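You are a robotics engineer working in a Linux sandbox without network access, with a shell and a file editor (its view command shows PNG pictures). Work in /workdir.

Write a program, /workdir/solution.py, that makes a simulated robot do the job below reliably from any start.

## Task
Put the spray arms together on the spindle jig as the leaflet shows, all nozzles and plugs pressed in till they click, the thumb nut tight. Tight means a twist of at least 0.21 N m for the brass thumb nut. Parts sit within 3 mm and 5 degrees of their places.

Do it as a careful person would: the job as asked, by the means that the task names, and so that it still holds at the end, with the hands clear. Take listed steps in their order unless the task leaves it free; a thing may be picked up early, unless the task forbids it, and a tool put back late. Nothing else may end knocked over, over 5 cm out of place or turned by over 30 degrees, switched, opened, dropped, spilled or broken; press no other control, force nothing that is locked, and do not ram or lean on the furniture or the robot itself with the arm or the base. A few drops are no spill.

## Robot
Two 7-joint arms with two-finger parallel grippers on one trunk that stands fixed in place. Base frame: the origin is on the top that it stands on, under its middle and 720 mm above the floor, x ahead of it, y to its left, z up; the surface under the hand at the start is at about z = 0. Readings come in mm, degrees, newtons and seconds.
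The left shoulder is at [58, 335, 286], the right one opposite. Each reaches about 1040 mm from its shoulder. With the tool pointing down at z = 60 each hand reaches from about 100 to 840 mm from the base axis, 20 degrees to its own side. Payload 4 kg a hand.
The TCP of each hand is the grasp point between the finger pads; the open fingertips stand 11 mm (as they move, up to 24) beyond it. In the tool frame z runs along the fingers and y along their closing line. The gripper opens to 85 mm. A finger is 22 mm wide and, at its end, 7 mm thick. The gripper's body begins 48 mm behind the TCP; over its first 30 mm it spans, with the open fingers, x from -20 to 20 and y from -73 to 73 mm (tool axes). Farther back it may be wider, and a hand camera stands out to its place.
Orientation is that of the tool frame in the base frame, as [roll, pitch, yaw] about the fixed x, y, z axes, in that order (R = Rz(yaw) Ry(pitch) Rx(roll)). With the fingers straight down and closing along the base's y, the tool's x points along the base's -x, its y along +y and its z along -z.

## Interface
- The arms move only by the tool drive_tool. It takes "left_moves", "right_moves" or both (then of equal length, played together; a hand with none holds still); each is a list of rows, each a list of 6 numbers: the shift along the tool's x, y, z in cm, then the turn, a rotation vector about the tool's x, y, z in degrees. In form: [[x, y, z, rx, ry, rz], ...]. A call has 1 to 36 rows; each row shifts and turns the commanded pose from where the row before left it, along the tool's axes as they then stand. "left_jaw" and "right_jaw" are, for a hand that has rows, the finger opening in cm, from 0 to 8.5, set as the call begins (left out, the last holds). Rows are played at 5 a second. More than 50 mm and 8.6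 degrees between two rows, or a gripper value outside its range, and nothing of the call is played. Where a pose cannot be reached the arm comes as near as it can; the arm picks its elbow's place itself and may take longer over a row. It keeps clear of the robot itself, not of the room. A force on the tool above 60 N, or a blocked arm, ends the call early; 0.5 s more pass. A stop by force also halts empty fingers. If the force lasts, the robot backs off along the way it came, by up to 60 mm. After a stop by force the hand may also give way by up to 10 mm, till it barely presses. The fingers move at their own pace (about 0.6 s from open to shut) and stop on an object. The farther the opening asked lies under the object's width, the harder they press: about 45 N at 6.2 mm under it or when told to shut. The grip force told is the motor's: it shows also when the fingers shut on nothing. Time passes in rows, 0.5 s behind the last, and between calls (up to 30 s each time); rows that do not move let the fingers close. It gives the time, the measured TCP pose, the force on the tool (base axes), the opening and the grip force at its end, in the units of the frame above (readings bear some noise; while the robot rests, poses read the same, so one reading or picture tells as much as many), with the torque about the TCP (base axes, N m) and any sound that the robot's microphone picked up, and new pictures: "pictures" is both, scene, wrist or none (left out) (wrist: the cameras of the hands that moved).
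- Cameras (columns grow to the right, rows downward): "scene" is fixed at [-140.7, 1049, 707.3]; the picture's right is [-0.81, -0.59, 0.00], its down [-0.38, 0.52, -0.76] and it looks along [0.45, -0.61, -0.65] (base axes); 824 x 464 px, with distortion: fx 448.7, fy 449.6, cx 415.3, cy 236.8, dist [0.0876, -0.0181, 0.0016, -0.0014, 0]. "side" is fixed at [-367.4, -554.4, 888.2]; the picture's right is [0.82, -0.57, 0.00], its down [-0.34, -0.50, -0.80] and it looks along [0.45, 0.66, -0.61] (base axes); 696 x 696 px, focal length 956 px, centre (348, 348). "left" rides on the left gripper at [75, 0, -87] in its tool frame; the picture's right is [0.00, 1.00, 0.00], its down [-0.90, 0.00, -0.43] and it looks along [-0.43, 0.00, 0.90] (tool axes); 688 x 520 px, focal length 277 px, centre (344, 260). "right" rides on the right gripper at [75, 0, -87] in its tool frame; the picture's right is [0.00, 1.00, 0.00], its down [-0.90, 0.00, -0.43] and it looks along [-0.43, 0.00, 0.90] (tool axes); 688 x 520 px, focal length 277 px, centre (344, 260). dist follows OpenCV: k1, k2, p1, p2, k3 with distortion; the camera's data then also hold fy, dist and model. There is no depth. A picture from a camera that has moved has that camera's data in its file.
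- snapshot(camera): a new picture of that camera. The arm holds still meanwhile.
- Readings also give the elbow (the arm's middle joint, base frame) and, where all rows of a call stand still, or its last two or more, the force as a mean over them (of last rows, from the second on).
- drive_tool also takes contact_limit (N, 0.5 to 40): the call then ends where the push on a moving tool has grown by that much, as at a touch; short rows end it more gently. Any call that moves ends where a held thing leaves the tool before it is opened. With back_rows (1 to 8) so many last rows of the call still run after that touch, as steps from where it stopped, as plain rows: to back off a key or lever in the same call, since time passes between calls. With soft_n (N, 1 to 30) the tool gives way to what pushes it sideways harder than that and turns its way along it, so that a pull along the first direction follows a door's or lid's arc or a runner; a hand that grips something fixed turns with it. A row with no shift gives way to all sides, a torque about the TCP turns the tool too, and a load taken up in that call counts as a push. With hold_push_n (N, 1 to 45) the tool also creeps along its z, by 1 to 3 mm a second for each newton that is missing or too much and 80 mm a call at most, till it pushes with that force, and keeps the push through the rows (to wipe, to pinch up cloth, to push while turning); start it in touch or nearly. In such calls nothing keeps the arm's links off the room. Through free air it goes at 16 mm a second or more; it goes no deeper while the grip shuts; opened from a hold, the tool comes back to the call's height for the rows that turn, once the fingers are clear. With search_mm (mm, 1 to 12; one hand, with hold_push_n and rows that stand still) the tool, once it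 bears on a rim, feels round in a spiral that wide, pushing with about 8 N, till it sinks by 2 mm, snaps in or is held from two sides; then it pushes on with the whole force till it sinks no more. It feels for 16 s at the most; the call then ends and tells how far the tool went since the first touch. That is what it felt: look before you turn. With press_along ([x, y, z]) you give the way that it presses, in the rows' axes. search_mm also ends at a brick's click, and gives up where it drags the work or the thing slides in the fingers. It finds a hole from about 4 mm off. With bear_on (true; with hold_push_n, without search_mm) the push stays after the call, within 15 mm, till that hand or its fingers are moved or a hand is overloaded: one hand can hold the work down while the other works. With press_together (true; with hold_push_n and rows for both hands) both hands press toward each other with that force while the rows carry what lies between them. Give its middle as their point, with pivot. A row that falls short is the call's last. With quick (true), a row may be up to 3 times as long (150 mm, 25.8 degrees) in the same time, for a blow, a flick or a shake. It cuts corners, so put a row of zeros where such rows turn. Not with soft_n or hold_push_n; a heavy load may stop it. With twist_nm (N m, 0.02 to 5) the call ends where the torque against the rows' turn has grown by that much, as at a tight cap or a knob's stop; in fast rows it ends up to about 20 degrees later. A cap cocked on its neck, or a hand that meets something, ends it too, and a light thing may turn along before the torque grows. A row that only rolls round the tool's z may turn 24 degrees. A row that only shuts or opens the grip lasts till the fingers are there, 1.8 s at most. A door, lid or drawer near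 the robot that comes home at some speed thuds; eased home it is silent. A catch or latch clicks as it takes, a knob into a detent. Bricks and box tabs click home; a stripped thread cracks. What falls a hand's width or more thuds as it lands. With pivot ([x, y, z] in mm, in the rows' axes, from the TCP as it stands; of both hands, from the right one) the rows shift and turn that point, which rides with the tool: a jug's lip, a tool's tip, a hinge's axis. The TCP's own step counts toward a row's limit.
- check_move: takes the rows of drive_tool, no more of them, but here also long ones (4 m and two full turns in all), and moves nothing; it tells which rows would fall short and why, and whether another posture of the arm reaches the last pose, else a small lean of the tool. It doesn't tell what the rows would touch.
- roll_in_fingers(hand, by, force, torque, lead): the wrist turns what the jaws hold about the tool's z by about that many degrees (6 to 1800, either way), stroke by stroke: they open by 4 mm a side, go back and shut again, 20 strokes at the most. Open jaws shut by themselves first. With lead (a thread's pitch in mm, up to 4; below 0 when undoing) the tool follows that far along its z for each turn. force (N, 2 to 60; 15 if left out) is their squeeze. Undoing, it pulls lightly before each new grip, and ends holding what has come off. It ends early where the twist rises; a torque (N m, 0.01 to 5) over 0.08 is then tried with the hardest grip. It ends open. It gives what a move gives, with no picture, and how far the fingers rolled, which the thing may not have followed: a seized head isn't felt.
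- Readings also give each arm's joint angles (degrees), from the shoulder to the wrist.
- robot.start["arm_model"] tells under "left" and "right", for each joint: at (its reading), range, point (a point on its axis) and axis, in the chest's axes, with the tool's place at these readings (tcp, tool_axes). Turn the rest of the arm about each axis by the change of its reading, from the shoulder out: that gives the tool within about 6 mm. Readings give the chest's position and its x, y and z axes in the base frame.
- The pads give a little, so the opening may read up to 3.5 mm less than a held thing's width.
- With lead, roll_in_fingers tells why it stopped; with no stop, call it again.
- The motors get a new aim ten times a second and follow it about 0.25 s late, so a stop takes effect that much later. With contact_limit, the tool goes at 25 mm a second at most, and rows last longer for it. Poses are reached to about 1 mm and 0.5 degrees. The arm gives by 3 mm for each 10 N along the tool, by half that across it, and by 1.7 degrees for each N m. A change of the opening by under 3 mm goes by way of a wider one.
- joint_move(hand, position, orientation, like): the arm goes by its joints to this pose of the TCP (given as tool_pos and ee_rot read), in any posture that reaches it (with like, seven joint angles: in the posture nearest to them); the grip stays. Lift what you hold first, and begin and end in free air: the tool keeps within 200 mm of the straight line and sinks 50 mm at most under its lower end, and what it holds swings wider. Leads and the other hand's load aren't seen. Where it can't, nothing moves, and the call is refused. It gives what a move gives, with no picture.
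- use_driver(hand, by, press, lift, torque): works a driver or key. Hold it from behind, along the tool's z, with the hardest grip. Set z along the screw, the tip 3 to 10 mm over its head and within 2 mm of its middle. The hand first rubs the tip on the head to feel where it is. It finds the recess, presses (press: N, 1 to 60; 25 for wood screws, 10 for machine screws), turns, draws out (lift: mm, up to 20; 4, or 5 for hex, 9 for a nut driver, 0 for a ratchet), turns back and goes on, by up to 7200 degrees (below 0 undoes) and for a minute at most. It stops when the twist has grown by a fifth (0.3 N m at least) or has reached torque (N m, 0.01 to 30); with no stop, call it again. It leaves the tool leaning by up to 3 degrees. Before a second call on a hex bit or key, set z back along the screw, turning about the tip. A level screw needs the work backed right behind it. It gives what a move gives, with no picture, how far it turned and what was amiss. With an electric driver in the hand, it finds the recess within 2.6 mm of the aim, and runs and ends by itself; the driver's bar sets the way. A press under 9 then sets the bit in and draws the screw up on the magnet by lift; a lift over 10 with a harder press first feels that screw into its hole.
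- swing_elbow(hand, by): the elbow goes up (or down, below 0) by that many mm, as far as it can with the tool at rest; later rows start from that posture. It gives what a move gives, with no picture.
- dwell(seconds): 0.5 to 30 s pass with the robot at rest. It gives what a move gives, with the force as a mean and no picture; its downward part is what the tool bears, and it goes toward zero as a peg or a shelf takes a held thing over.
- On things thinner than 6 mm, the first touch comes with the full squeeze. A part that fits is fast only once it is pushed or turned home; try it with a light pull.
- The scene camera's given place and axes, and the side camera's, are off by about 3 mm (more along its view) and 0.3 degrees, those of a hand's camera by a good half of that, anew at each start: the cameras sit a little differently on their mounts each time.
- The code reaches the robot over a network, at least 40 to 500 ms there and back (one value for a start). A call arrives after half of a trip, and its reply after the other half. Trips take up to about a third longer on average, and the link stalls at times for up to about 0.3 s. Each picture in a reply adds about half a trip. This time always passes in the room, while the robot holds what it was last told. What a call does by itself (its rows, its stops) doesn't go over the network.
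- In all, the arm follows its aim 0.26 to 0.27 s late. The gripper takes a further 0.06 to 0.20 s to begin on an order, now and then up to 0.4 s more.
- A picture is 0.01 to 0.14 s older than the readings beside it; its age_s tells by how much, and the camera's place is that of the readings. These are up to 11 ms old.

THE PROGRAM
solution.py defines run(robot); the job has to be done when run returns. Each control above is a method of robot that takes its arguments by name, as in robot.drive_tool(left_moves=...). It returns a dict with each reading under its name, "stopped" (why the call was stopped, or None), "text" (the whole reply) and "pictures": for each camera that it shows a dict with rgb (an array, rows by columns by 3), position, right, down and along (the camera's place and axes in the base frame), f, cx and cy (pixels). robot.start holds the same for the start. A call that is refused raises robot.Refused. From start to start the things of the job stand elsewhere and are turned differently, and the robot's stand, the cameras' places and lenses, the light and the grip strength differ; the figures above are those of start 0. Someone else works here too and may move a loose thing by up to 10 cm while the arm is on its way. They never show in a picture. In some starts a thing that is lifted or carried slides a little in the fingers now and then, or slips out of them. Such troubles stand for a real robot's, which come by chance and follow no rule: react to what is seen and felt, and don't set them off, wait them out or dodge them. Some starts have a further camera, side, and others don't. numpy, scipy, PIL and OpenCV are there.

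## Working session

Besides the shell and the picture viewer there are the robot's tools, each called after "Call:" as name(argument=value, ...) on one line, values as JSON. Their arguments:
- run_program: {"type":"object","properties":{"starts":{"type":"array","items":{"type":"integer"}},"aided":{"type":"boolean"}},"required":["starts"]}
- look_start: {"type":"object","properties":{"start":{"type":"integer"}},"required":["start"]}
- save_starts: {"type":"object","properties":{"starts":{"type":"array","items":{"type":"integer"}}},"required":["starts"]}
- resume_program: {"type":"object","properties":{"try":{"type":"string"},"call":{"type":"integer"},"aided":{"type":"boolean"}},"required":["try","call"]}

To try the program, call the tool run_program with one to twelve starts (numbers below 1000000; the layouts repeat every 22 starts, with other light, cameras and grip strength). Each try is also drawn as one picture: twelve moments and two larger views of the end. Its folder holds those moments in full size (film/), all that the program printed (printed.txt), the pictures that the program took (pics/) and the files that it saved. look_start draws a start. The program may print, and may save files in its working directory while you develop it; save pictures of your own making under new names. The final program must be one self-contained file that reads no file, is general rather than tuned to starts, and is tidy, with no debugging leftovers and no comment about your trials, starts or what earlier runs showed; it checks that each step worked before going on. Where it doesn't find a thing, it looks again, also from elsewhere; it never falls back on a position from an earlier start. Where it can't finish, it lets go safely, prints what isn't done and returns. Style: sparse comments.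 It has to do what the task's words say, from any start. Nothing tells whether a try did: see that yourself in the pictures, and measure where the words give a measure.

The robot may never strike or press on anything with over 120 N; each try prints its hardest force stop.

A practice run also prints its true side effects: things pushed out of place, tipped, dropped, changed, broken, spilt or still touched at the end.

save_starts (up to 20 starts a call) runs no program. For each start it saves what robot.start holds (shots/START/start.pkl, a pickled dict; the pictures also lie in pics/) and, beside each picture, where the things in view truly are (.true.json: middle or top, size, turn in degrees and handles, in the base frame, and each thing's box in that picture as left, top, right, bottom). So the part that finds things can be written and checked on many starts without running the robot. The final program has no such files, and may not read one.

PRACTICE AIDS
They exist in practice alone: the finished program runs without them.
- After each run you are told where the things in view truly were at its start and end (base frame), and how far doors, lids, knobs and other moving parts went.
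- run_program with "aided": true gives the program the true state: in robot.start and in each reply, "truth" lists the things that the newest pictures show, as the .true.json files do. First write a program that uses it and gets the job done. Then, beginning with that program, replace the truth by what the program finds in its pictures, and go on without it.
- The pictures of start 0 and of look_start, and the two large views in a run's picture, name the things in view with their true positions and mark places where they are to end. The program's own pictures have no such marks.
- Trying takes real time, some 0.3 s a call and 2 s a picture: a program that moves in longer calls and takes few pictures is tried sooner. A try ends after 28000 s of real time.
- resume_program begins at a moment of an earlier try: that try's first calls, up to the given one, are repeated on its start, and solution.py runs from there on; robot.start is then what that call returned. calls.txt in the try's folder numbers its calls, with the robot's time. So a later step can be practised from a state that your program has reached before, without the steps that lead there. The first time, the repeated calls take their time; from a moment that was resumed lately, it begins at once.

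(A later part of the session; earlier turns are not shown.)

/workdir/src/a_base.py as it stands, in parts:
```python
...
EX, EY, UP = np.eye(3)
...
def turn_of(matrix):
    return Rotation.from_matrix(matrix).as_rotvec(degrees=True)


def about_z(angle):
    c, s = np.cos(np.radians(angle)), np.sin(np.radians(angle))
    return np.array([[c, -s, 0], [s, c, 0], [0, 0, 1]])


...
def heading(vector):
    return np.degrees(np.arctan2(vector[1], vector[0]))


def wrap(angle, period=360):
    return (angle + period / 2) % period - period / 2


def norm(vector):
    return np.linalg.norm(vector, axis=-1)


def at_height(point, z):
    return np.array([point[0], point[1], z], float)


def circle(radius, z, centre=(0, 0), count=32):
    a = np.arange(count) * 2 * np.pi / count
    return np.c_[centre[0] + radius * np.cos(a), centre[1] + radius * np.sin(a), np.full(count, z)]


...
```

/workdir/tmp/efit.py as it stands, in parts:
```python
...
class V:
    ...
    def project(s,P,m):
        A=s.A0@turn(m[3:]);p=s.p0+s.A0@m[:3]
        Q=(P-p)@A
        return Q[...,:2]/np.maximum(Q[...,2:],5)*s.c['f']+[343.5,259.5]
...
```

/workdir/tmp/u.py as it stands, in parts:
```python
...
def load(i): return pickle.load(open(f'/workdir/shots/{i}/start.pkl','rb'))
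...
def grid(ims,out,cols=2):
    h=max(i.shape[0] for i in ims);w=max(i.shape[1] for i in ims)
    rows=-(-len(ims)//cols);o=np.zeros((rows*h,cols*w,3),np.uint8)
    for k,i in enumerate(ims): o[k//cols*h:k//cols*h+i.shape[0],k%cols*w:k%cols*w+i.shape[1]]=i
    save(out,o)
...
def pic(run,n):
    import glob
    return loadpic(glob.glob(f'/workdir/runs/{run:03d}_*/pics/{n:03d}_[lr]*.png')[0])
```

Call:
run_program(starts=[0])

```text
start 0: the program crashed; ended at 65 s after 20 calls; force stops 0; side effects: none; picture: runs/006_start0/film.png
truly, at the start (base frame, mm): wash arm middle [205.0, 538.0, 9.0], turned 4.0 degrees; rinse arm middle [298.0, 86.0, 8.0], turned -8.0 degrees; bearing bush middle [541.0, 581.0, 6.0], turned -140.0 degrees; spacer sleeve middle [609.0, 636.0, 14.0], turned -97.0 degrees; thrust ring middle [385.0, 10.0, 5.0], turned 40.0 degrees; wash nozzle middle [49.0, 638.0, 12.0], turned -171.0 degrees; wash nozzle middle [478.0, 579.0, 12.0], turned 77.0 degrees; wash nozzle middle [537.0, 737.0, 12.0], turned 3.0 degrees; large end plug middle [429.0, 641.0, 12.0], turned -106.0 degrees; wash nozzle middle [118.0, 695.0, 12.0], turned -39.0 degrees; wash nozzle middle [77.0, 744.0, 12.0], turned 91.0 degrees; wash nozzle middle [306.0, 774.0, 12.0], turned 154.0 degrees; large end plug middle [372.0, 741.0, 12.0], turned 174.0 degrees; rinse nozzle middle [343.0, -10.0, 12.0], turned 90.0 degrees; small end plug middle [73.0, -42.0, 12.0], turned 66.0 degrees; small end plug middle [479.0, 47.0, 12.0], turned -89.0 degrees
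truly, at the end (base frame, mm): wash arm middle [205.0, 538.0, 9.0], turned 4.0 degrees; rinse arm middle [298.0, 86.0, 8.0], turned -8.0 degrees; bearing bush middle [541.0, 581.0, 6.0], turned -140.0 degrees; thrust ring middle [385.0, 10.0, 5.0], turned 40.0 degrees; wash nozzle middle [49.0, 638.0, 12.0], turned -171.0 degrees; wash nozzle middle [478.0, 579.0, 12.0], turned 77.0 degrees; wash nozzle middle [537.0, 737.0, 12.0], turned 3.0 degrees; large end plug middle [429.0, 641.0, 12.0], turned -106.0 degrees; wash nozzle middle [118.0, 695.0, 12.0], turned -39.0 degrees; wash nozzle middle [77.0, 744.0, 12.0], turned 91.0 degrees; wash nozzle middle [306.0, 774.0, 12.0], turned 154.0 degrees; large end plug middle [372.0, 741.0, 12.0], turned 174.0 degrees; rinse nozzle middle [343.0, -10.0, 12.0], turned 90.0 degrees; small end plug middle [73.0, -42.0, 12.0], turned 66.0 degrees; small end plug middle [479.0, 47.0, 12.0], turned -89.0 degrees; rinse nozzle middle [98.0, 74.0, 12.0], turned -142.0 degrees
0.4]
   snap left [ 75.   -0.1 -86.6] [-0.   0.1 -0.4]
go l [339.7 400.1 190. ] [-0.1  0.1 -0.2] [-0.   0.1  0.1] F [-0.5  0.2 -0.3] gap 20.2 0.2 [-17   7  -4 124   1  49  13]  27.8
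   snap right [ 75.6  -0.3 -87.5] [ 0.3 -0.7 -0.4]
like [-14.   7.   0. 124.   0.  49. 104.]
jm l [339.9 399.7 189.9] [-0.1 -0.3 -0.1] [-0.1  0.1  0.1] F [-0.8  0.2  1.1] gap 20.2 0.0 [-17   7  -3 124   0  50 104]  33.9
   snap right [ 75.6  -0.3 -87.5] [ 0.3 -0.7 -0.4]
   snap left [ 75.3   0.2 -87.1] [-0.2 -0.3  0.1]
go l [339.9 399.6 189.9] [ 0.  -0.1  0. ] [0. 0. 0.] F [0.1 0.3 0. ] gap 85.3 0.0 [-17   7  -3 124   0  50 104]  37.1
   snap right [ 75.6  -0.3 -87.5] [ 0.3 -0.7 -0.4]
like [-14.   7.   0. 124.   0.  49. -76.]
jm l [339.9 400.2 190. ] [-0.1  0.2  0. ] [-0.3  0.  -0.1] F [-0.4 -0.3  0.6] gap 85.3 0.0 [-10   7   5 124  -1  50 -74]  47.8
   snap right [ 75.6  -0.3 -87.5] [ 0.3 -0.7 -0.4]
   snap left [ 74.8  -0.  -87. ] [-0.  -0.2 -0. ]
like [-62.  19.   0. 105.   0.  56.  42.]
jm l [250.5 680.1 200.2] [0.5 0.1 0.2] [ 0.1 -0.2  0.2] F [-0.3 -0.1  1.1] gap 85.3 0.0 [-61  19   1 105   0  56  42]  55.8
go r [339.5  20.3 332.1] [-0.5  0.3  2.1] [-0.2  0.  -0.4] F [ 0.1 -0.2  0.5] gap 85.2 0.0 [  49    9    9   96  -18   64 -124]  58.4
like [ 40.  26.  -0. 106. -22.  77. -30.]
jm r [200.  -59.8 200.2] [0.  0.2 0.2] [-0.2 -0.1  0. ] F [ 1.  -0.7 -0.4] gap 85.2 0.0 [ 39  26  -2 106 -22  77 -30]  64.2
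   snap right [ 75.6   0.1 -87.5] [ 0.7 -0.1  0.1]
like [-12. -20.  -0. 156. -37.  63. -46.]
Traceback (most recent call last):
  File "solution.py", line 119, in run
    R.jm([100, -170, 200], tool_axes(100, 35)); R.snap()
    ~~~~^^^^^^^^^^^^^^^^^^^^^^^^^^^^^^^^^^^^^^
  File "solution.py", line 102, in jm
    return s.take(s.r.joint_move(hand=s.n, position=p.tolist(), orientation=Rotation.from_matrix(R).as_euler('xyz', degrees=True).tolist(), like=q.tolist()), 'jm', p, R)
                  ~~~~~~~~~~~~~~^^^^^^^^^^^^^^^^^^^^^^^^^^^^^^^^^^^^^^^^^^^^^^^^^^^^^^^^^^^^^^^^^^^^^^^^^^^^^^^^^^^^^^^^^^^^^^^^^^^^^^^^^^^^^^^^^^^^^^^^^^^^
Refused: it found no way there; nothing moved
```

```bash
cd /workdir/runs/006_start0; cat printed.txt | cut -c1-250; ls pics/*.png | tr '\n' ' '
```

```text
like [  41.    9.   -0.   96.  -17.   63. -125.]
jm r [340.1  20.5 329.4] [ 0.1  0.5 -0.6] [-0.2 -0.1 -0. ] F [0.1 0.2 0.7] gap 85.2 0.1 [  42    9    1   96  -17   63 -125]  13.8
go r [340.4 129.9 329.8] [ 0.4 -0.1 -0.2] [ 0.3 -0.   0.3] F [-0.4 -0.4 -0.1] gap 85.2 0.0 [ 22  18 -12 121 -96  48 -46]  16.2
like [-14.   7.   0. 124.   0.  49.  14.]
jm l [339.8 400.  190.2] [-0.2  0.   0.2] [ 0.2 -0.1  0.1] F [ 0.5 -0.9 -0.1] gap 85.1 0.0 [-17   7  -4 124   1  49  13]  24.8
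   snap right [ 75.6  -0.3 -87.5] [ 0.3 -0.7 -0.4]
   snap left [ 75.   -0.1 -86.6] [-0.   0.1 -0.4]
go l [339.7 400.1 190. ] [-0.1  0.1 -0.2] [-0.   0.1  0.1] F [-0.5  0.2 -0.3] gap 20.2 0.2 [-17   7  -4 124   1  49  13]  27.8
   snap right [ 75.6  -0.3 -87.5] [ 0.3 -0.7 -0.4]
like [-14.   7.   0. 124.   0.  49. 104.]
jm l [339.9 399.7 189.9] [-0.1 -0.3 -0.1] [-0.1  0.1  0.1] F [-0.8  0.2  1.1] gap 20.2 0.0 [-17   7  -3 124   0  50 104]  33.9
   snap right [ 75.6  -0.3 -87.5] [ 0.3 -0.7 -0.4]
   snap left [ 75.3   0.2 -87.1] [-0.2 -0.3  0.1]
go l [339.9 399.6 189.9] [ 0.  -0.1  0. ] [0. 0. 0.] F [0.1 0.3 0. ] gap 85.3 0.0 [-17   7  -3 124   0  50 104]  37.1
   snap right [ 75.6  -0.3 -87.5] [ 0.3 -0.7 -0.4]
like [-14.   7.   0. 124.   0.  49. -76.]
jm l [339.9 400.2 190. ] [-0.1  0.2  0. ] [-0.3  0.  -0.1] F [-0.4 -0.3  0.6] gap 85.3 0.0 [-10   7   5 124  -1  50 -74]  47.8
   snap right [ 75.6  -0.3 -87.5] [ 0.3 -0.7 -0.4]
   snap left [ 74.8  -0.  -87. ] [-0.  -0.2 -0. ]
like [-62.  19.   0. 105.   0.  56.  42.]
jm l [250.5 680.1 200.2] [0.5 0.1 0.2] [ 0.1 -0.2  0.2] F [-0.3 -0.1  1.1] gap 85.3 0.0 [-61  19   1 105   0  56  42]  55.8
go r [339.5  20.3 332.1] [-0.5  0.3  2.1] [-0.2  0.  -0.4] F [ 0.1 -0.2  0.5] gap 85.2 0.0 [  49    9    9   96  -18   64 -124]  58.4
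like [ 40.  26.  -0. 106. -22.  77. -30.]
jm r [200.  -59.8 200.2] [0.  0.2 0.2] [-0.2 -0.1  0. ] F [ 1.  -0.7 -0.4] gap 85.2 0.0 [ 39  26  -2 106 -22  77 -30]  64.2
   snap right [ 75.6   0.1 -87.5] [ 0.7 -0.1  0.1]
like [-12. -20.  -0. 156. -37.  63. -46.]
Traceback (most recent call last):
  File "solution.py", line 119, in run
    R.jm([100, -170, 200], tool_axes(100, 35)); R.snap()
    ~~~~^^^^^^^^^^^^^^^^^^^^^^^^^^^^^^^^^^^^^^
  File "solution.py", line 102, in jm
    return s.take(s.r.joint_move(hand=s.n, position=p.tolist(), orientation=Rotation.from_matrix(R).as_euler('xyz', degrees=True).tolist(), like=q.tolist()), 'jm', p, R)
                  ~~~~~~~~~~~~~~^^^^^^^^^^^^^^^^^^^^^^^^^^^^^^^^^^^^^^^^^^^^^^^^^^^^^^^^^^^^^^^^^^^^^^^^^^^^^^^^^^^^^^^^^^^^^^^^^^^^^^^^^^^^^^^^^^^^^^^^^^^^
Refused: it found no way there; nothing moved
pics/000_left.png pics/000_right.png pics/000_scene.png pics/000_side.png pics/006_right.png pics/007_left.png pics/009_right.png pics/012_right.png pics/013_left.png pics/015_right.png pics/018_right.png pics/019_left.png pics/025_right.png 
```

```bash
cd /workdir/tmp; cat > g.py <<'E'
from efit import *
def rect(v,S=2.2):
    a,b=np.meshgrid(np.arange(-120*S,120*S)/S,np.arange(-200*S,40*S)/S)
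    P=np.stack([340+a,400+0*a,190-b],-1)
    uv=v.project(P,np.zeros(6)).astype(np.float32);im=cv2.remap(v.rgb,uv[...,0],uv[...,1],cv2.INTER_CUBIC)
    im=(255*(im/255.)**.55).astype(np.uint8)
    for k in range(-120,121,20):
        x=int((k+120)*S);cv2.line(im,(x,0),(x,10),(255,0,255));cv2.putText(im,str(k),(x-12,20),0,0.35,(255,0,255))
    for k in range(-200,41,20):
        y=int((k+200)*S);cv2.line(im,(0,y),(10,y),(255,0,255));cv2.putText(im,str(k),(12,y+4),0,0.35,(255,0,255))
        for kk in range(-120,121,20): cv2.circle(im,(int((kk+120)*S),y),1,(255,0,255))
    return im
grid([rect(V(pic(6,k))) for k in (6,9,12,15,18)]+[cv2.resize(pic(6,25)['rgb'],None,fx=.767,fy=.767)],'a.png',3)
E
python3 g.py
```

```text
(no output)
```

View /workdir/tmp/a.png

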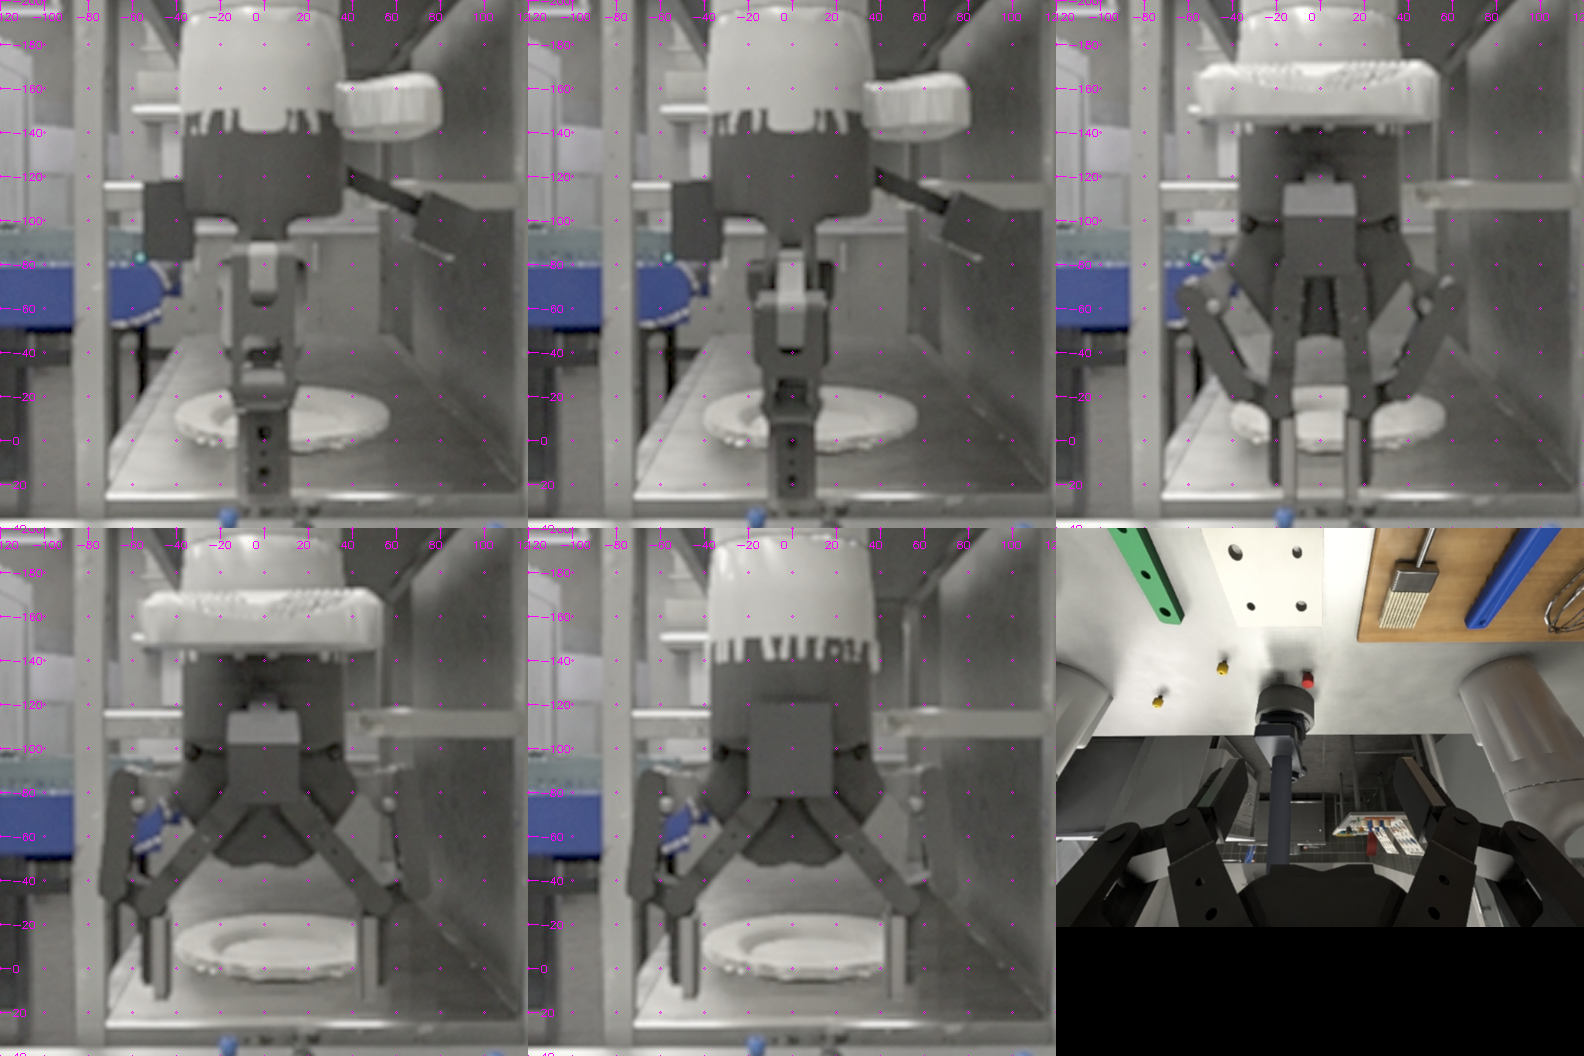

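```bash
cd /workdir
cat > src/d_plan.py <<'E'


# ---------------------------------------------------------------- reach and clearance

UPPER_ARM, FOREARM, HAND_LENGTH = 420.8, 314.3, 309.5
SHOULDER = {"left": np.array([60.0, 330.0, 286.0]), "right": np.array([60.0, -330.0, 286.0])}
JOINT_SIGNS = {"left": np.ones(7), "right": np.array([-1, 1, -1, 1, -1, 1, -1])}
JOINT_LOW = np.array([-165, -110, -1, 16, -150, 12, -160])
JOINT_HIGH = np.array([165, 110, 1, 141.5, 150, 112, 160])


def all_tool_axes(poses):
    """Tool axes for poses given as rows of x, y, z, yaw, tilt."""
    angles = np.c_[poses[:, 3], -poses[:, 4]]
    return Rotation.from_euler("ZY", angles, degrees=True).as_matrix() * [-1, 1, -1]


def postures(side, poses):
    """Elbow-up joint angles (signs of the left arm), elbows and wrists."""
    axes = all_tool_axes(poses)
    wrist = poses[:, :3] - HAND_LENGTH * axes[:, :, 2]
    w = wrist - SHOULDER[side]
    cosine = (norm(w) ** 2 - UPPER_ARM ** 2 - FOREARM ** 2) / (2 * UPPER_ARM * FOREARM)
    bend = np.arccos(np.clip(cosine, -1, 1))
    swing = np.arctan2(w[:, 1], w[:, 0])
    lean = np.arctan2(norm(w[:, :2]), w[:, 2]) - np.arctan2(FOREARM * np.sin(bend), UPPER_ARM + FOREARM * np.cos(bend))
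    forearm = Rotation.from_euler("ZY", np.c_[swing, lean + bend]).as_matrix()
    m = forearm.transpose(0, 2, 1) @ axes * [-1, -1, 1]
    joints = np.degrees(np.c_[-swing, lean, 0 * lean, bend, np.arctan2(m[:, 1, 2], m[:, 0, 2]),
                              np.arccos(np.clip(m[:, 2, 2], -1, 1)), np.arctan2(m[:, 2, 1], -m[:, 2, 0])])
    upper = np.c_[np.sin(lean) * np.cos(swing), np.sin(lean) * np.sin(swing), np.cos(lean)]
    return joints, SHOULDER[side] + UPPER_ARM * upper, wrist


def joint_room(joints):
    return np.minimum(joints - JOINT_LOW, JOINT_HIGH - joints)[:, [0, 1, 3, 4, 5, 6]].min(1)


def finger_reach(gap):
    """How far the fingertips stand beyond the TCP."""
    return np.sqrt(57.1 ** 2 - (gap / 2 - 4.9) ** 2) - 32.8


def hand_balls(gap):
    """Balls (x, y, z, radius) that cover the hand, in the tool frame."""
    g, tip = gap / 2, finger_reach(gap)
    balls = [(0, 0, z, r) for z, r in ((-125, 50), (-165, 48), (-210, 50), (-260, 54))]
    balls += [(82, 0, -97, 27), (55, 0, -112, 17), (-44, 0, -92, 24), (-44, 0, -110, 24)]
    balls += [(58, y, -151, 32) for y in (-28, 0, 28)]
    balls += [(x, y, z, 12) for x in (-9, 9) for y in (-12, 0, 12) for z in (-58, -75, -92)]
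    for s in (-1, 1):
        balls += [(x, s * y, tip - z, 0) for x in (-11, 0, 11) for y in (g, g + 8.5) for z in (0, 8, 17, 27)]
        knuckle, elbow = np.array([g + 13, tip - 42]), np.array([52 + 0.25 * g, -66 - 0.4 * g])
        for t, x in itertools.product((0, 0.3, 0.65, 1), (-7, 7)):
            y, z = knuckle + t * (elbow - knuckle)
            balls.append((x, s * y, z, 11 + 3 * t))
        balls += [(0, s * 35, -85, 22), (0, s * (g + 24), tip - 50, 12)]
    return np.array(balls, float)


def block(centre, half, axes=np.eye(3), rounding=0.0):
    return np.r_[centre, half, axes.ravel(), rounding]


def post(place, radius, low, high):
    return block(at_height(place, (low + high) / 2), (radius, radius, (high - low) / 2), rounding=radius)


def rod(a, b, radius):
    along = (b - a) / norm(b - a)
    axes = Rotation.align_vectors([along], [UP])[0].as_matrix()
    return block((a + b) / 2, (radius, radius, norm(b - a) / 2 + 0.6 * radius), axes, radius)


def distances(points, blocks):
    """Signed distance from each point to the nearest of the blocks."""
    nearest = np.full(points.shape[:-1], 500.0)
    for b in blocks:
        q = np.abs((points - b[:3]) @ b[6:15].reshape(3, 3)) - b[3:6]
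        qx, qy, qz = q[..., 0] + b[15], q[..., 1] + b[15], q[..., 2]
        flat = np.hypot(np.maximum(qx, 0), np.maximum(qy, 0)) + np.minimum(np.maximum(qx, qy), 0) - b[15]
        d = np.hypot(np.maximum(flat, 0), np.maximum(qz, 0)) + np.minimum(np.maximum(flat, qz), 0)
        nearest = np.minimum(nearest, d)
    return nearest


ROBOT_FIXTURES = [
    post(SHOULDER["left"], 52, 0, 340), post(SHOULDER["right"], 52, 0, 340), post((0, 0), 54, 0, 60),
    block((-15, 0, 90), (95, 38, 34), rounding=20),
    rod(np.array([-5.0, 0, 120]), np.array([-260.0, 0, 800]), 28),
]


def clearance(side, poses, balls, blocks):
    """Least distance of the hand, its load and the arm from the blocks, for each pose."""
    points = poses[:, None, :3] + balls[:, :3] @ all_tool_axes(poses).transpose(0, 2, 1)
    hand = (distances(points, blocks) - balls[:, 3]).min(1)
    _, elbow, wrist = postures(side, poses)
    links = np.stack([wrist + t * (elbow - wrist) for t in (0, 0.25, 0.5, 0.75, 1)]
                     + [(2 * elbow + SHOULDER[side]) / 3], 1)
    tall = [b for b in blocks if b[2] + b[3:6].max() > 150]
    return np.minimum(hand, distances(links, tall).min(1) - 65)


def to_polar(side, pose):
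    """Bearing and radius about the shoulder, height, yaw clear of the last joint's stop, tilt."""
    offset = pose[:3] - SHOULDER[side]
    bearing = heading(offset)
    twist = postures(side, pose[None])[0][0, 6]
    return np.array([bearing, norm(offset[:2]), pose[2], wrap(pose[3] - bearing + 180 + twist) - twist, pose[4]])


def from_polar(side, rows):
    bearing = np.radians(rows[:, 0])
    x, y = SHOULDER[side][:2, None] + rows[:, 1] * [np.cos(bearing), np.sin(bearing)]
    return np.c_[x, y, rows[:, 2], rows[:, 0] + rows[:, 3] + 180, rows[:, 4]]


def polar_path(side, corners):
    """Poses along the corners, spaced to fit the rows of one drive."""
    legs = [np.linspace(a, b, 25)[1:] for a, b in zip(corners, corners[1:])]
    fine = from_polar(side, np.vstack([corners[0]] + legs))
    steps = np.diff(fine, axis=0)
    run = np.r_[0, np.cumsum(np.maximum(norm(steps[:, :3]) / 44, norm(steps[:, 3:]) / 7.8) + 1e-9)]
    marks = np.linspace(0, run[-1], max(2, int(np.ceil(run[-1])) + 1))
    return np.array([np.interp(marks, run, column) for column in fine.T]).T


def find_path(side, start, goal, balls, blocks):
    """A clear way between two poses, or None."""
    a, b = to_polar(side, start), to_polar(side, goal)
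    ends = np.array([start, goal])
    end_clear = clearance(side, ends, balls, blocks) - 1
    end_room = np.minimum(joint_room(postures(side, ends)[0]) - 1.5, 0)

    def is_clear(path):
        fine = np.vstack([path, (path[1:] + path[:-1]) / 2])
        joints = postures(side, path)[0]
        if joint_room(joints).min() < end_room.min() or np.abs(np.diff(joints, axis=0)).max() > 40:
            return False
        wanted = np.minimum(14, (end_clear + 0.15 * norm(fine[:, None, :3] - ends[:, :3])).min(1))
        return (clearance(side, fine, balls, blocks) >= wanted).all()

    def raised(row, height, radius, share, other):
        via = row.copy()
        via[2] = max(row[2], height)
        via[1] = row[1] if radius is None else radius
        via[[0, 3, 4]] += share * (other - row)[[0, 3, 4]]
        return via

    options = [[a, b]]
    for height, radius, share in itertools.product((110, 150, 190, 240, 320), (None, 420, 320), (0, 0.2)):
        options.append([a, raised(a, height, radius, share, b), raised(b, height, radius, share, a), b])
        options.append([a, raised(a, height, radius, share, b), b])
        options.append([a, raised(b, height, radius, share, a), b])
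    for path in sorted((polar_path(side, corners) for corners in options), key=len):
        if is_clear(path):
            return path
    chance = np.random.default_rng(0)
    for _ in range(400):
        vias = [a + t * (b - a) + chance.normal(size=5) * [15, 0, 0, 35, 12] for t in (0.1, 0.9)]
        for via in vias:
            via[1:3] = chance.uniform((220, 120), (600, 360))
        path = polar_path(side, [a, a + [0, 0, chance.uniform(0, 90), 0, 0], *vias, b + [0, 0, chance.uniform(0, 90), 0, 0], b])
        if is_clear(path):
            return path
    return None
E
cat > survey0.py <<'E'
import pickle
class Hand:
    def __init__(s, robot, side):
        s.r, s.side = robot, side; s.take(robot.start)
    def take(s, o):
        s.p = np.array(o[s.side + '_tool_pos'], float)
        s.R = Rotation.from_euler('xyz', o[s.side + '_ee_rot'], degrees=True).as_matrix()
        s.q = o[s.side + '_joint angles']; s.elbow = np.array(o[s.side + '_elbow']); s.o = o
        yaw = heading(s.R[:, 1]) - 90
        z = about_z(-yaw) @ s.R[:, 2]
        s.pose = np.r_[s.p, yaw, np.degrees(np.arctan2(z[0], -z[2]))]
    def blocks(s):
        w = s.p - HAND_LENGTH * s.R[:, 2]
        return [rod(SHOULDER[s.side], s.elbow, 55), rod(s.elbow, w, 55), rod(w, s.p - 40 * s.R[:, 2], 95)]
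    def travel(s, goal, blocks, **kw):
        goal = np.array(goal, float)
        path = find_path(s.side, s.pose, goal, hand_balls(85), blocks)
        if path is None:
            print('no path', goal); return
        axes = all_tool_axes(path); axes[0] = s.R
        rows = [np.r_[axes[i].T @ (path[i + 1, :3] - path[i, :3]) / 10, turn_of(axes[i].T @ axes[i + 1])].tolist() for i in range(len(path) - 1)]
        while rows:
            o = s.r.drive_tool(**{s.side + '_moves': rows[:36]}, **(kw if len(rows) <= 36 else {})); rows = rows[36:]
        s.take(o)
        q, e, w = postures(s.side, goal[None])
        print(s.side, goal, (s.p - goal[:3]).round(1), len(path), np.round(s.q), (q[0] * JOINT_SIGNS[s.side]).round(), (s.elbow - e[0]).round(), o['t'], [l for l in o['text'].split('\n') if 'reach' in l])
def run(robot):
    L, R = Hand(robot, 'left'), Hand(robot, 'right')
    room = ROBOT_FIXTURES + [block((0, 0, 100), (2000, 2000, 140)), block((1100, 0, 0), (500, 2000, 2000)), block((0, 1400, 0), (2000, 500, 2000))]
    for g in ((400, 60, 300, -90, -10), (440, -140, 300, -90, -10), (200, -90, 300, -90, -10)):
        R.travel(g, room + L.blocks(), pictures='wrist')
    R.travel((380, -420, 300, -120, 0), room + L.blocks())
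    for g in ((130, 560, 300, -90, -10), (140, 720, 300, -90, -10), (420, 700, 300, -90, -10), (440, 500, 300, -90, -10), (380, 290, 300, -90, -10), (160, 90, 300, -110, -10)):
        L.travel(g, room + R.blocks(), pictures='wrist')
E
cat src/a_base.py src/d_plan.py survey0.py > solution.py
cat > tmp/fake.py <<'E'
import sys,pickle,numpy as np,runpy
from scipy.spatial.transform import Rotation
g=runpy.run_path('/workdir/solution.py')
class Rb:
    def __init__(s,i): s.start=pickle.load(open(f'/workdir/shots/{i}/start.pkl','rb'));s.o=dict(s.start)
    def drive_tool(s,**kw):
        for h in ('left','right'):
            if h+'_moves' in kw:
                p=np.array(s.o[h+'_tool_pos']);R=Rotation.from_euler('xyz',s.o[h+'_ee_rot'],degrees=True).as_matrix()
                for r in kw[h+'_moves']:
                    assert np.linalg.norm(r[:3])<5 and np.linalg.norm(r[3:])<8.6,r
                    p=p+R@r[:3]*10;R=R@g['turn'](r[3:])
                s.o[h+'_tool_pos']=p;s.o[h+'_ee_rot']=Rotation.from_matrix(R).as_euler('xyz',degrees=True)
                yaw=g['heading'](R[:,1])-90;z=g['about_z'](-yaw)@R[:,2]
                s.o[h+'_elbow']=g['postures'](h,np.r_[p,yaw,np.degrees(np.arctan2(z[0],-z[2]))][None])[1][0]
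        return dict(s.o)
for i in sys.argv[1:]: g['run'](Rb(int(i)))
E
time python3 tmp/fake.py 0 | cut -c1-200;  python3 tmp/fake.py $(seq 1 21) | grep -c "no path"
```

```text
right [400.  60. 300. -90. -10.] [-0. -0.  0.] 13 [ 48.  24.  -1.  81.   0.  75. 132.] [45. 24. -0. 78. -8. 71. 47.] [-0. -0.  0.] 0.0 []
right [ 440. -140.  300.  -90.  -10.] [0. 0. 0.] 6 [ 48.  24.  -1.  81.   0.  75. 132.] [ 20.  14.  -0.  92. -10.  70.  73.] [0. 0. 0.] 0.0 []
right [200. -90. 300. -90. -10.] [0. 0. 0.] 7 [ 48.  24.  -1.  81.   0.  75. 132.] [ 53.  -9.   0. 117.  -7.  64.  39.] [0. 0. 0.] 0.0 []
right [ 380. -420.  300. -120.    0.] [-0.  0.  0.] 11 [ 48.  24.  -1.  81.   0.  75. 132.] [-16.   5.  -0. 103.  -0.  72.  76.] [-0.  0.  0.] 0.0 []
left [130. 560. 300. -90. -10.] [0. 0. 0.] 13 [ -26.   22.   19.   76.   -7.   83. -136.] [-68. -16.  -0. 122.   4.  65. -23.] [0. 0. 0.] 0.0 []
left [140. 720. 300. -90. -10.] [-0.  0.  0.] 5 [ -26.   22.   19.   76.   -7.   83. -136.] [-77.   6.   0. 102.   3.  62. -14.] [0. 0. 0.] 0.0 []
left [420. 700. 300. -90. -10.] [0. 0. 0.] 8 [ -26.   22.   19.   76.   -7.   83. -136.] [-41.  24.   0.  78.   8.  72. -51.] [ 0.  0. -0.] 0.0 []
left [440. 500. 300. -90. -10.] [0. 0. 0.] 6 [ -26.   22.   19.   76.   -7.   83. -136.] [-17.  13.   0.  94.  10.  71. -76.] [0. 0. 0.] 0.0 []
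left [380. 290. 300. -90. -10.] [0. 0. 0.] 7 [ -26.   22.   19.   76.   -7.   83. -136.] [  16.    5.    0.  104.   10.   74. -109.] [0. 0. 0.] 0.0 []
left [ 160.   90.  300. -110.  -10.] [0. 0. 0.] 8 [ -26.   22.   19.   76.   -7.   83. -136.] [  74.    1.    0.  108.    6.   79. -146.] [ 0. -0.  0.] 0.0 []
0
real	0m0.572s
user	0m0.629s
sys	0m0.065s
```

Call:
run_program(starts=[0,1,2,3,4,5,6,7,9,11,12,21])

```text
start 0: the program ran to its end; ended at 29 s after 10 calls; force stops 0; side effects: none; picture: runs/007_start0/film.png
truly, at the start (base frame, mm): wash arm middle [205.0, 538.0, 9.0], turned 4.0 degrees; rinse arm middle [298.0, 86.0, 8.0], turned -8.0 degrees; bearing bush middle [541.0, 581.0, 6.0], turned -140.0 degrees; spacer sleeve middle [609.0, 636.0, 14.0], turned -97.0 degrees; thrust ring middle [385.0, 10.0, 5.0], turned 40.0 degrees; wash nozzle middle [49.0, 638.0, 12.0], turned -171.0 degrees; wash nozzle middle [478.0, 579.0, 12.0], turned 77.0 degrees; wash nozzle middle [537.0, 737.0, 12.0], turned 3.0 degrees; large end plug middle [429.0, 641.0, 12.0], turned -106.0 degrees; wash nozzle middle [118.0, 695.0, 12.0], turned -39.0 degrees; wash nozzle middle [77.0, 744.0, 12.0], turned 91.0 degrees; wash nozzle middle [306.0, 774.0, 12.0], turned 154.0 degrees; large end plug middle [372.0, 741.0, 12.0], turned 174.0 degrees; rinse nozzle middle [343.0, -10.0, 12.0], turned 90.0 degrees; small end plug middle [73.0, -42.0, 12.0], turned 66.0 degrees; small end plug middle [479.0, 47.0, 12.0], turned -89.0 degrees
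truly, at the end (base frame, mm): wash arm middle [205.0, 538.0, 9.0], turned 4.0 degrees; rinse arm middle [298.0, 86.0, 8.0], turned -8.0 degrees; bearing bush middle [541.0, 581.0, 6.0], turned -140.0 degrees; thrust ring middle [385.0, 10.0, 5.0], turned 40.0 degrees; wash nozzle middle [49.0, 638.0, 12.0], turned -171.0 degrees; wash nozzle middle [478.0, 579.0, 12.0], turned 77.0 degrees; wash nozzle middle [537.0, 737.0, 12.0], turned 3.0 degrees; large end plug middle [429.0, 641.0, 12.0], turned -106.0 degrees; wash nozzle middle [118.0, 695.0, 12.0], turned -39.0 degrees; wash nozzle middle [77.0, 744.0, 12.0], turned 91.0 degrees; wash nozzle middle [306.0, 774.0, 12.0], turned 154.0 degrees; large end plug middle [372.0, 741.0, 12.0], turned 174.0 degrees; rinse nozzle middle [343.0, -10.0, 12.0], turned 90.0 degrees; small end plug middle [73.0, -42.0, 12.0], turned 66.0 degrees; small end plug middle [479.0, 47.0, 12.0], turned -89.0 degrees; rinse nozzle middle [98.0, 74.0, 12.0], turned -142.0 degrees
right [400.  60. 300. -90. -10.] [0.  0.4 0.1] 13 [ 55.  24.  16.  78. -15.  72.  53.] [45. 24. -0. 78. -8. 71. 47.] [-19.  17.   2.] 3.3 []
right [ 440. -140.  300.  -90.  -10.] [ 1.9  2.7 -0.8] 6 [ 36.  15.  20.  93. -16.  72.  79.] [ 20.  14.  -0.  92. -10.  70.  73.] [-5. 22. -3.] 6.2 []
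right [200. -90. 300. -90. -10.] [-1.5 -3.1 -1.5] 7 [ 58. -10.   4. 118.  -6.  64.  39.] [ 53.  -9.   0. 117.  -7.  64.  39.] [ 7. -8.  3.] 8.6 []
right [ 380. -420.  300. -120.    0.] [ 0.8 -1.5  1.1] 11 [ 20.   5.  40. 104.  -4.  73.  81.] [-16.   5.  -0. 103.  -0.  72.  76.] [10. 15. -1.] 11.7 []
left [130. 560. 300. -90. -10.] [-0.7 -1.1 -1.3] 13 [-37. -18.  22. 122.  13.  66. -36.] [-68. -16.  -0. 122.   4.  65. -23.] [-65.  30.  -7.] 15.0 []
left [140. 720. 300. -90. -10.] [-1.   0.1  2.1] 5 [-42.   7.  39. 103.  -3.  62.  -8.] [-77.   6.   0. 102.   3.  62. -14.] [22. -4. -1.] 17.6 []
left [420. 700. 300. -90. -10.] [ 0.6 -0.2 -1.4] 8 [-22.  26.  31.  79.  -7.  71. -39.] [-41.  24.   0.  78.   8.  72. -51.] [ 41. -42.  -5.] 20.9 []
left [440. 500. 300. -90. -10.] [-4.  -0.9  1.1] 6 [  5.  13.  28.  95.   4.  70. -69.] [-17.  13.   0.  94.  10.  71. -76.] [  5. -32.  -0.] 22.9 []
left [380. 290. 300. -90. -10.] [0.2 1.6 0.3] 6 [  29.    4.   15.  104.    9.   74. -107.] [  16.    5.    0.  104.   10.   74. -109.] [-2. -2. -2.] 25.2 []
left [ 160.   90.  300. -110.  -10.] [0.2 2.3 0.7] 9 [  59.    1.  -15.  108.    6.   80. -146.] [  74.    1.    0.  108.    6.   79. -146.] [ 4.  2. -0.] 28.1 []

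start 1: the program ran to its end; ended at 24 s after 10 calls; force stops 0; side effects: none; picture: runs/007_start1/film.png
truly, at the start (base frame, mm): wash arm middle [334.0, 494.0, 9.0], turned -5.0 degrees; rinse arm middle [321.0, 45.0, 8.0], turned 11.0 degrees; bearing bush middle [471.0, 629.0, 6.0], turned 165.0 degrees; spacer sleeve middle [453.0, 570.0, 14.0], turned -18.0 degrees; thrust ring middle [171.0, -35.0, 5.0], turned -89.0 degrees; wash nozzle middle [263.0, 699.0, 12.0], turned -146.0 degrees; wash nozzle middle [179.0, 721.0, 12.0], turned -153.0 degrees; wash nozzle middle [496.0, 563.0, 12.0], turned -54.0 degrees; large end plug middle [144.0, 263.0, 12.0], turned -104.0 degrees; wash nozzle middle [399.0, 709.0, 12.0], turned 175.0 degrees; wash nozzle middle [178.0, 413.0, 12.0], turned -125.0 degrees; wash nozzle middle [185.0, 612.0, 12.0], turned 164.0 degrees; large end plug middle [326.0, 686.0, 12.0], turned 55.0 degrees; rinse nozzle middle [580.0, -111.0, 12.0], turned -39.0 degrees; small end plug middle [136.0, 182.0, 12.0], turned -16.0 degrees; small end plug middle [94.0, -26.0, 12.0], turned 166.0 degrees
truly, at the end (base frame, mm): wash arm middle [334.0, 494.0, 9.0], turned -5.0 degrees; rinse arm middle [321.0, 45.0, 8.0], turned 11.0 degrees; bearing bush middle [471.0, 629.0, 6.0], turned 165.0 degrees; spacer sleeve middle [453.0, 570.0, 14.0], turned -18.0 degrees; thrust ring middle [171.0, -35.0, 5.0], turned -89.0 degrees; wash nozzle middle [263.0, 699.0, 12.0], turned -146.0 degrees; wash nozzle middle [179.0, 721.0, 12.0], turned -153.0 degrees; wash nozzle middle [496.0, 563.0, 12.0], turned -54.0 degrees; large end plug middle [144.0, 263.0, 12.0], turned -104.0 degrees; wash nozzle middle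 [399.0, 709.0, 12.0], turned 175.0 degrees; wash nozzle middle [178.0, 413.0, 12.0], turned -125.0 degrees; wash nozzle middle [185.0, 612.0, 12.0], turned 164.0 degrees; large end plug middle [326.0, 686.0, 12.0], turned 55.0 degrees; rinse nozzle middle [580.0, -111.0, 12.0], turned -39.0 degrees; small end plug middle [136.0, 182.0, 12.0], turned -16.0 degrees; small end plug middle [94.0, -26.0, 12.0], turned 166.0 degrees
right [400.  60. 300. -90. -10.] [ 0.  -0.1  0.2] 13 [ 55.  24.  16.  79. -15.  72.  53.] [45. 24. -0. 78. -8. 71. 47.] [-17.  17.   0.] 3.0 []
right [ 440. -140.  300.  -90.  -10.] [ 0.3 -0.5  0.4] 6 [ 36.  14.  21.  93. -16.  72.  79.] [ 20.  14.  -0.  92. -10.  70.  73.] [-7. 24. -2.] 4.9 []
right [200. -90. 300. -90. -10.] [ 0.3 -0.2 -0.2] 7 [ 55.  -9.   2. 117.  -6.  64.  39.] [ 53.  -9.   0. 117.  -7.  64.  39.] [ 4. -4. -0.] 6.9 []
right [ 380. -420.  300. -120.    0.] [-0.5  1.8 -1.3] 11 [ 18.   4.  37. 104.  -3.  72.  80.] [-16.   5.  -0. 103.  -0.  72.  76.] [ 4. 14. -1.] 10.3 []
left [130. 560. 300. -90. -10.] [ 0.2 -0.7 -1.2] 13 [ -4. -26.  40. 123.  25.  72. -55.] [-68. -16.  -0. 122.   4.  65. -23.] [-135.   99.  -27.] 13.5 []
left [140. 720. 300. -90. -10.] [1.1 1.1 0.9] 5 [ 38. -18.  99. 103.  25.  67. -36.] [-77.   6.   0. 102.   3.  62. -14.] [-106.   43.  -18.] 15.5 []
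left [420. 700. 300. -90. -10.] [-0.5  1.2  0.2] 8 [102. -34. 120.  79.  39.  80. -73.] [-41.  24.   0.  78.   8.  72. -51.] [-67. 108. -34.] 17.6 []
left [440. 500. 300. -90. -10.] [-1.3 -0.9  1.4] 6 [114. -22. 115.  95.  31.  77. -94.] [-17.  13.   0.  94.  10.  71. -76.] [-18. 103. -16.] 19.4 []
left [380. 290. 300. -90. -10.] [0.4 0.6 0.2] 7 [ 131.   -9.  109.  105.   18.   76. -117.] [  16.    5.    0.  104.   10.   74. -109.] [16. 47. -5.] 21.3 []
left [ 160.   90.  300. -110.  -10.] [-0.7  0.1  0.8] 9 [ 161.   14.  104.  110.   -6.   80. -124.] [  74.    1.    0.  108.    6.   79. -146.] [-102.  -46.  -13.] 23.8 []

start 2: the program ran to its end; ended at 25 s after 10 calls; force stops 0; side effects: none; picture: runs/007_start2/film.png
truly, at the start (base frame, mm): wash arm middle [336.0, 594.0, 9.0], turned -2.0 degrees; rinse arm middle [354.0, 153.0, 8.0], turned -2.0 degrees; bearing bush middle [449.0, 806.0, 6.0], turned -134.0 degrees; spacer sleeve middle [519.0, 676.0, 14.0], turned -19.0 degrees; thrust ring middle [640.0, 29.0, 5.0], turned 114.0 degrees; wash nozzle middle [427.0, 657.0, 12.0], turned 172.0 degrees; wash nozzle middle [146.0, 381.0, 12.0], turned -61.0 degrees; wash nozzle middle [607.0, 711.0, 12.0], turned -72.0 degrees; large end plug middle [438.0, 716.0, 12.0], turned -109.0 degrees; wash nozzle middle [155.0, 437.0, 12.0], turned -65.0 degrees; wash nozzle middle [158.0, 475.0, 12.0], turned 159.0 degrees; wash nozzle middle [152.0, 608.0, 12.0], turned -162.0 degrees; large end plug middle [119.0, 768.0, 12.0], turned 4.0 degrees; rinse nozzle middle [142.0, 279.0, 12.0], turned 170.0 degrees; small end plug middle [88.0, 98.0, 12.0], turned -57.0 degrees; small end plug middle [589.0, 80.0, 12.0], turned 131.0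 degrees
truly, at the end (base frame, mm): wash arm middle [336.0, 594.0, 9.0], turned -2.0 degrees; rinse arm middle [354.0, 153.0, 8.0], turned -2.0 degrees; bearing bush middle [449.0, 806.0, 6.0], turned -134.0 degrees; spacer sleeve middle [519.0, 676.0, 14.0], turned -19.0 degrees; thrust ring middle [640.0, 29.0, 5.0], turned 114.0 degrees; wash nozzle middle [427.0, 657.0, 12.0], turned 172.0 degrees; wash nozzle middle [146.0, 381.0, 12.0], turned -61.0 degrees; wash nozzle middle [607.0, 711.0, 12.0], turned -72.0 degrees; large end plug middle [438.0, 716.0, 12.0], turned -109.0 degrees; wash nozzle middle [155.0, 437.0, 12.0], turned -65.0 degrees; wash nozzle middle [158.0, 475.0, 12.0], turned 159.0 degrees; wash nozzle middle [152.0, 608.0, 12.0], turned -162.0 degrees; large end plug middle [119.0, 768.0, 12.0], turned 4.0 degrees; rinse nozzle middle [142.0, 279.0, 12.0], turned 170.0 degrees; small end plug middle [88.0, 98.0, 12.0], turned -57.0 degrees; small end plug middle [589.0, 80.0, 12.0], turned 131.0 degrees
right [400.  60. 300. -90. -10.] [-0.5 -0.2  0.2] 13 [ 56.  24.  17.  79. -15.  72.  54.] [45. 24. -0. 78. -8. 71. 47.] [-20.  18.  -0.] 3.1 []
right [ 440. -140.  300.  -90.  -10.] [ 1.7 -2.9 -0.3] 6 [ 36.  14.  22.  93. -16.  72.  80.] [ 20.  14.  -0.  92. -10.  70.  73.] [-7. 26. -3.] 5.0 []
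right [200. -90. 300. -90. -10.] [-2.   5.6 -1.3] 7 [ 57.  -9.   2. 117.  -6.  64.  38.] [ 53.  -9.   0. 117.  -7.  64.  39.] [ 7. -2.  4.] 7.0 []
right [ 380. -420.  300. -120.    0.] [ 0.1 -1.4 -0.9] 11 [ 23.   5.  43. 104.  -3.  72.  80.] [-16.   5.  -0. 103.  -0.  72.  76.] [ 8. 18.  2.] 10.5 []
left [130. 560. 300. -90. -10.] [ 1.  -0.7 -0.1] 13 [-36. -18.  22. 122.  13.  66. -36.] [-68. -16.  -0. 122.   4.  65. -23.] [-65.  31.  -6.] 13.5 []
left [140. 720. 300. -90. -10.] [ 1.   1.4 -0.9] 5 [-42.   7.  40. 103.  -3.  62.  -8.] [-77.   6.   0. 102.   3.  62. -14.] [26. -4. -3.] 15.8 []
left [420. 700. 300. -90. -10.] [ 0.6 -2.4  2.5] 8 [-21.  25.  32.  79.  -7.  72. -39.] [-41.  24.   0.  78.   8.  72. -51.] [ 42. -39.  -7.] 17.9 []
left [440. 500. 300. -90. -10.] [-2.4  1.3 -0.5] 6 [  5.  14.  29.  95.   3.  70. -68.] [-17.  13.   0.  94.  10.  71. -76.] [  7. -33.  -3.] 20.4 []
left [380. 290. 300. -90. -10.] [ 0.8  0.2 -0.5] 7 [  30.    5.   16.  104.    9.   74. -108.] [  16.    5.    0.  104.   10.   74. -109.] [-3. -4.  2.] 22.2 []
left [ 160.   90.  300. -110.  -10.] [ 3.7 -2.3  2.1] 9 [  60.    2.  -13.  107.    6.   80. -145.] [  74.    1.    0.  108.    6.   79. -146.] [6. 1. 2.] 25.3 []

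start 3: the program ran to its end; ended at 27 s after 10 calls; force stops 0; side effects: none; picture: runs/007_start3/film.png
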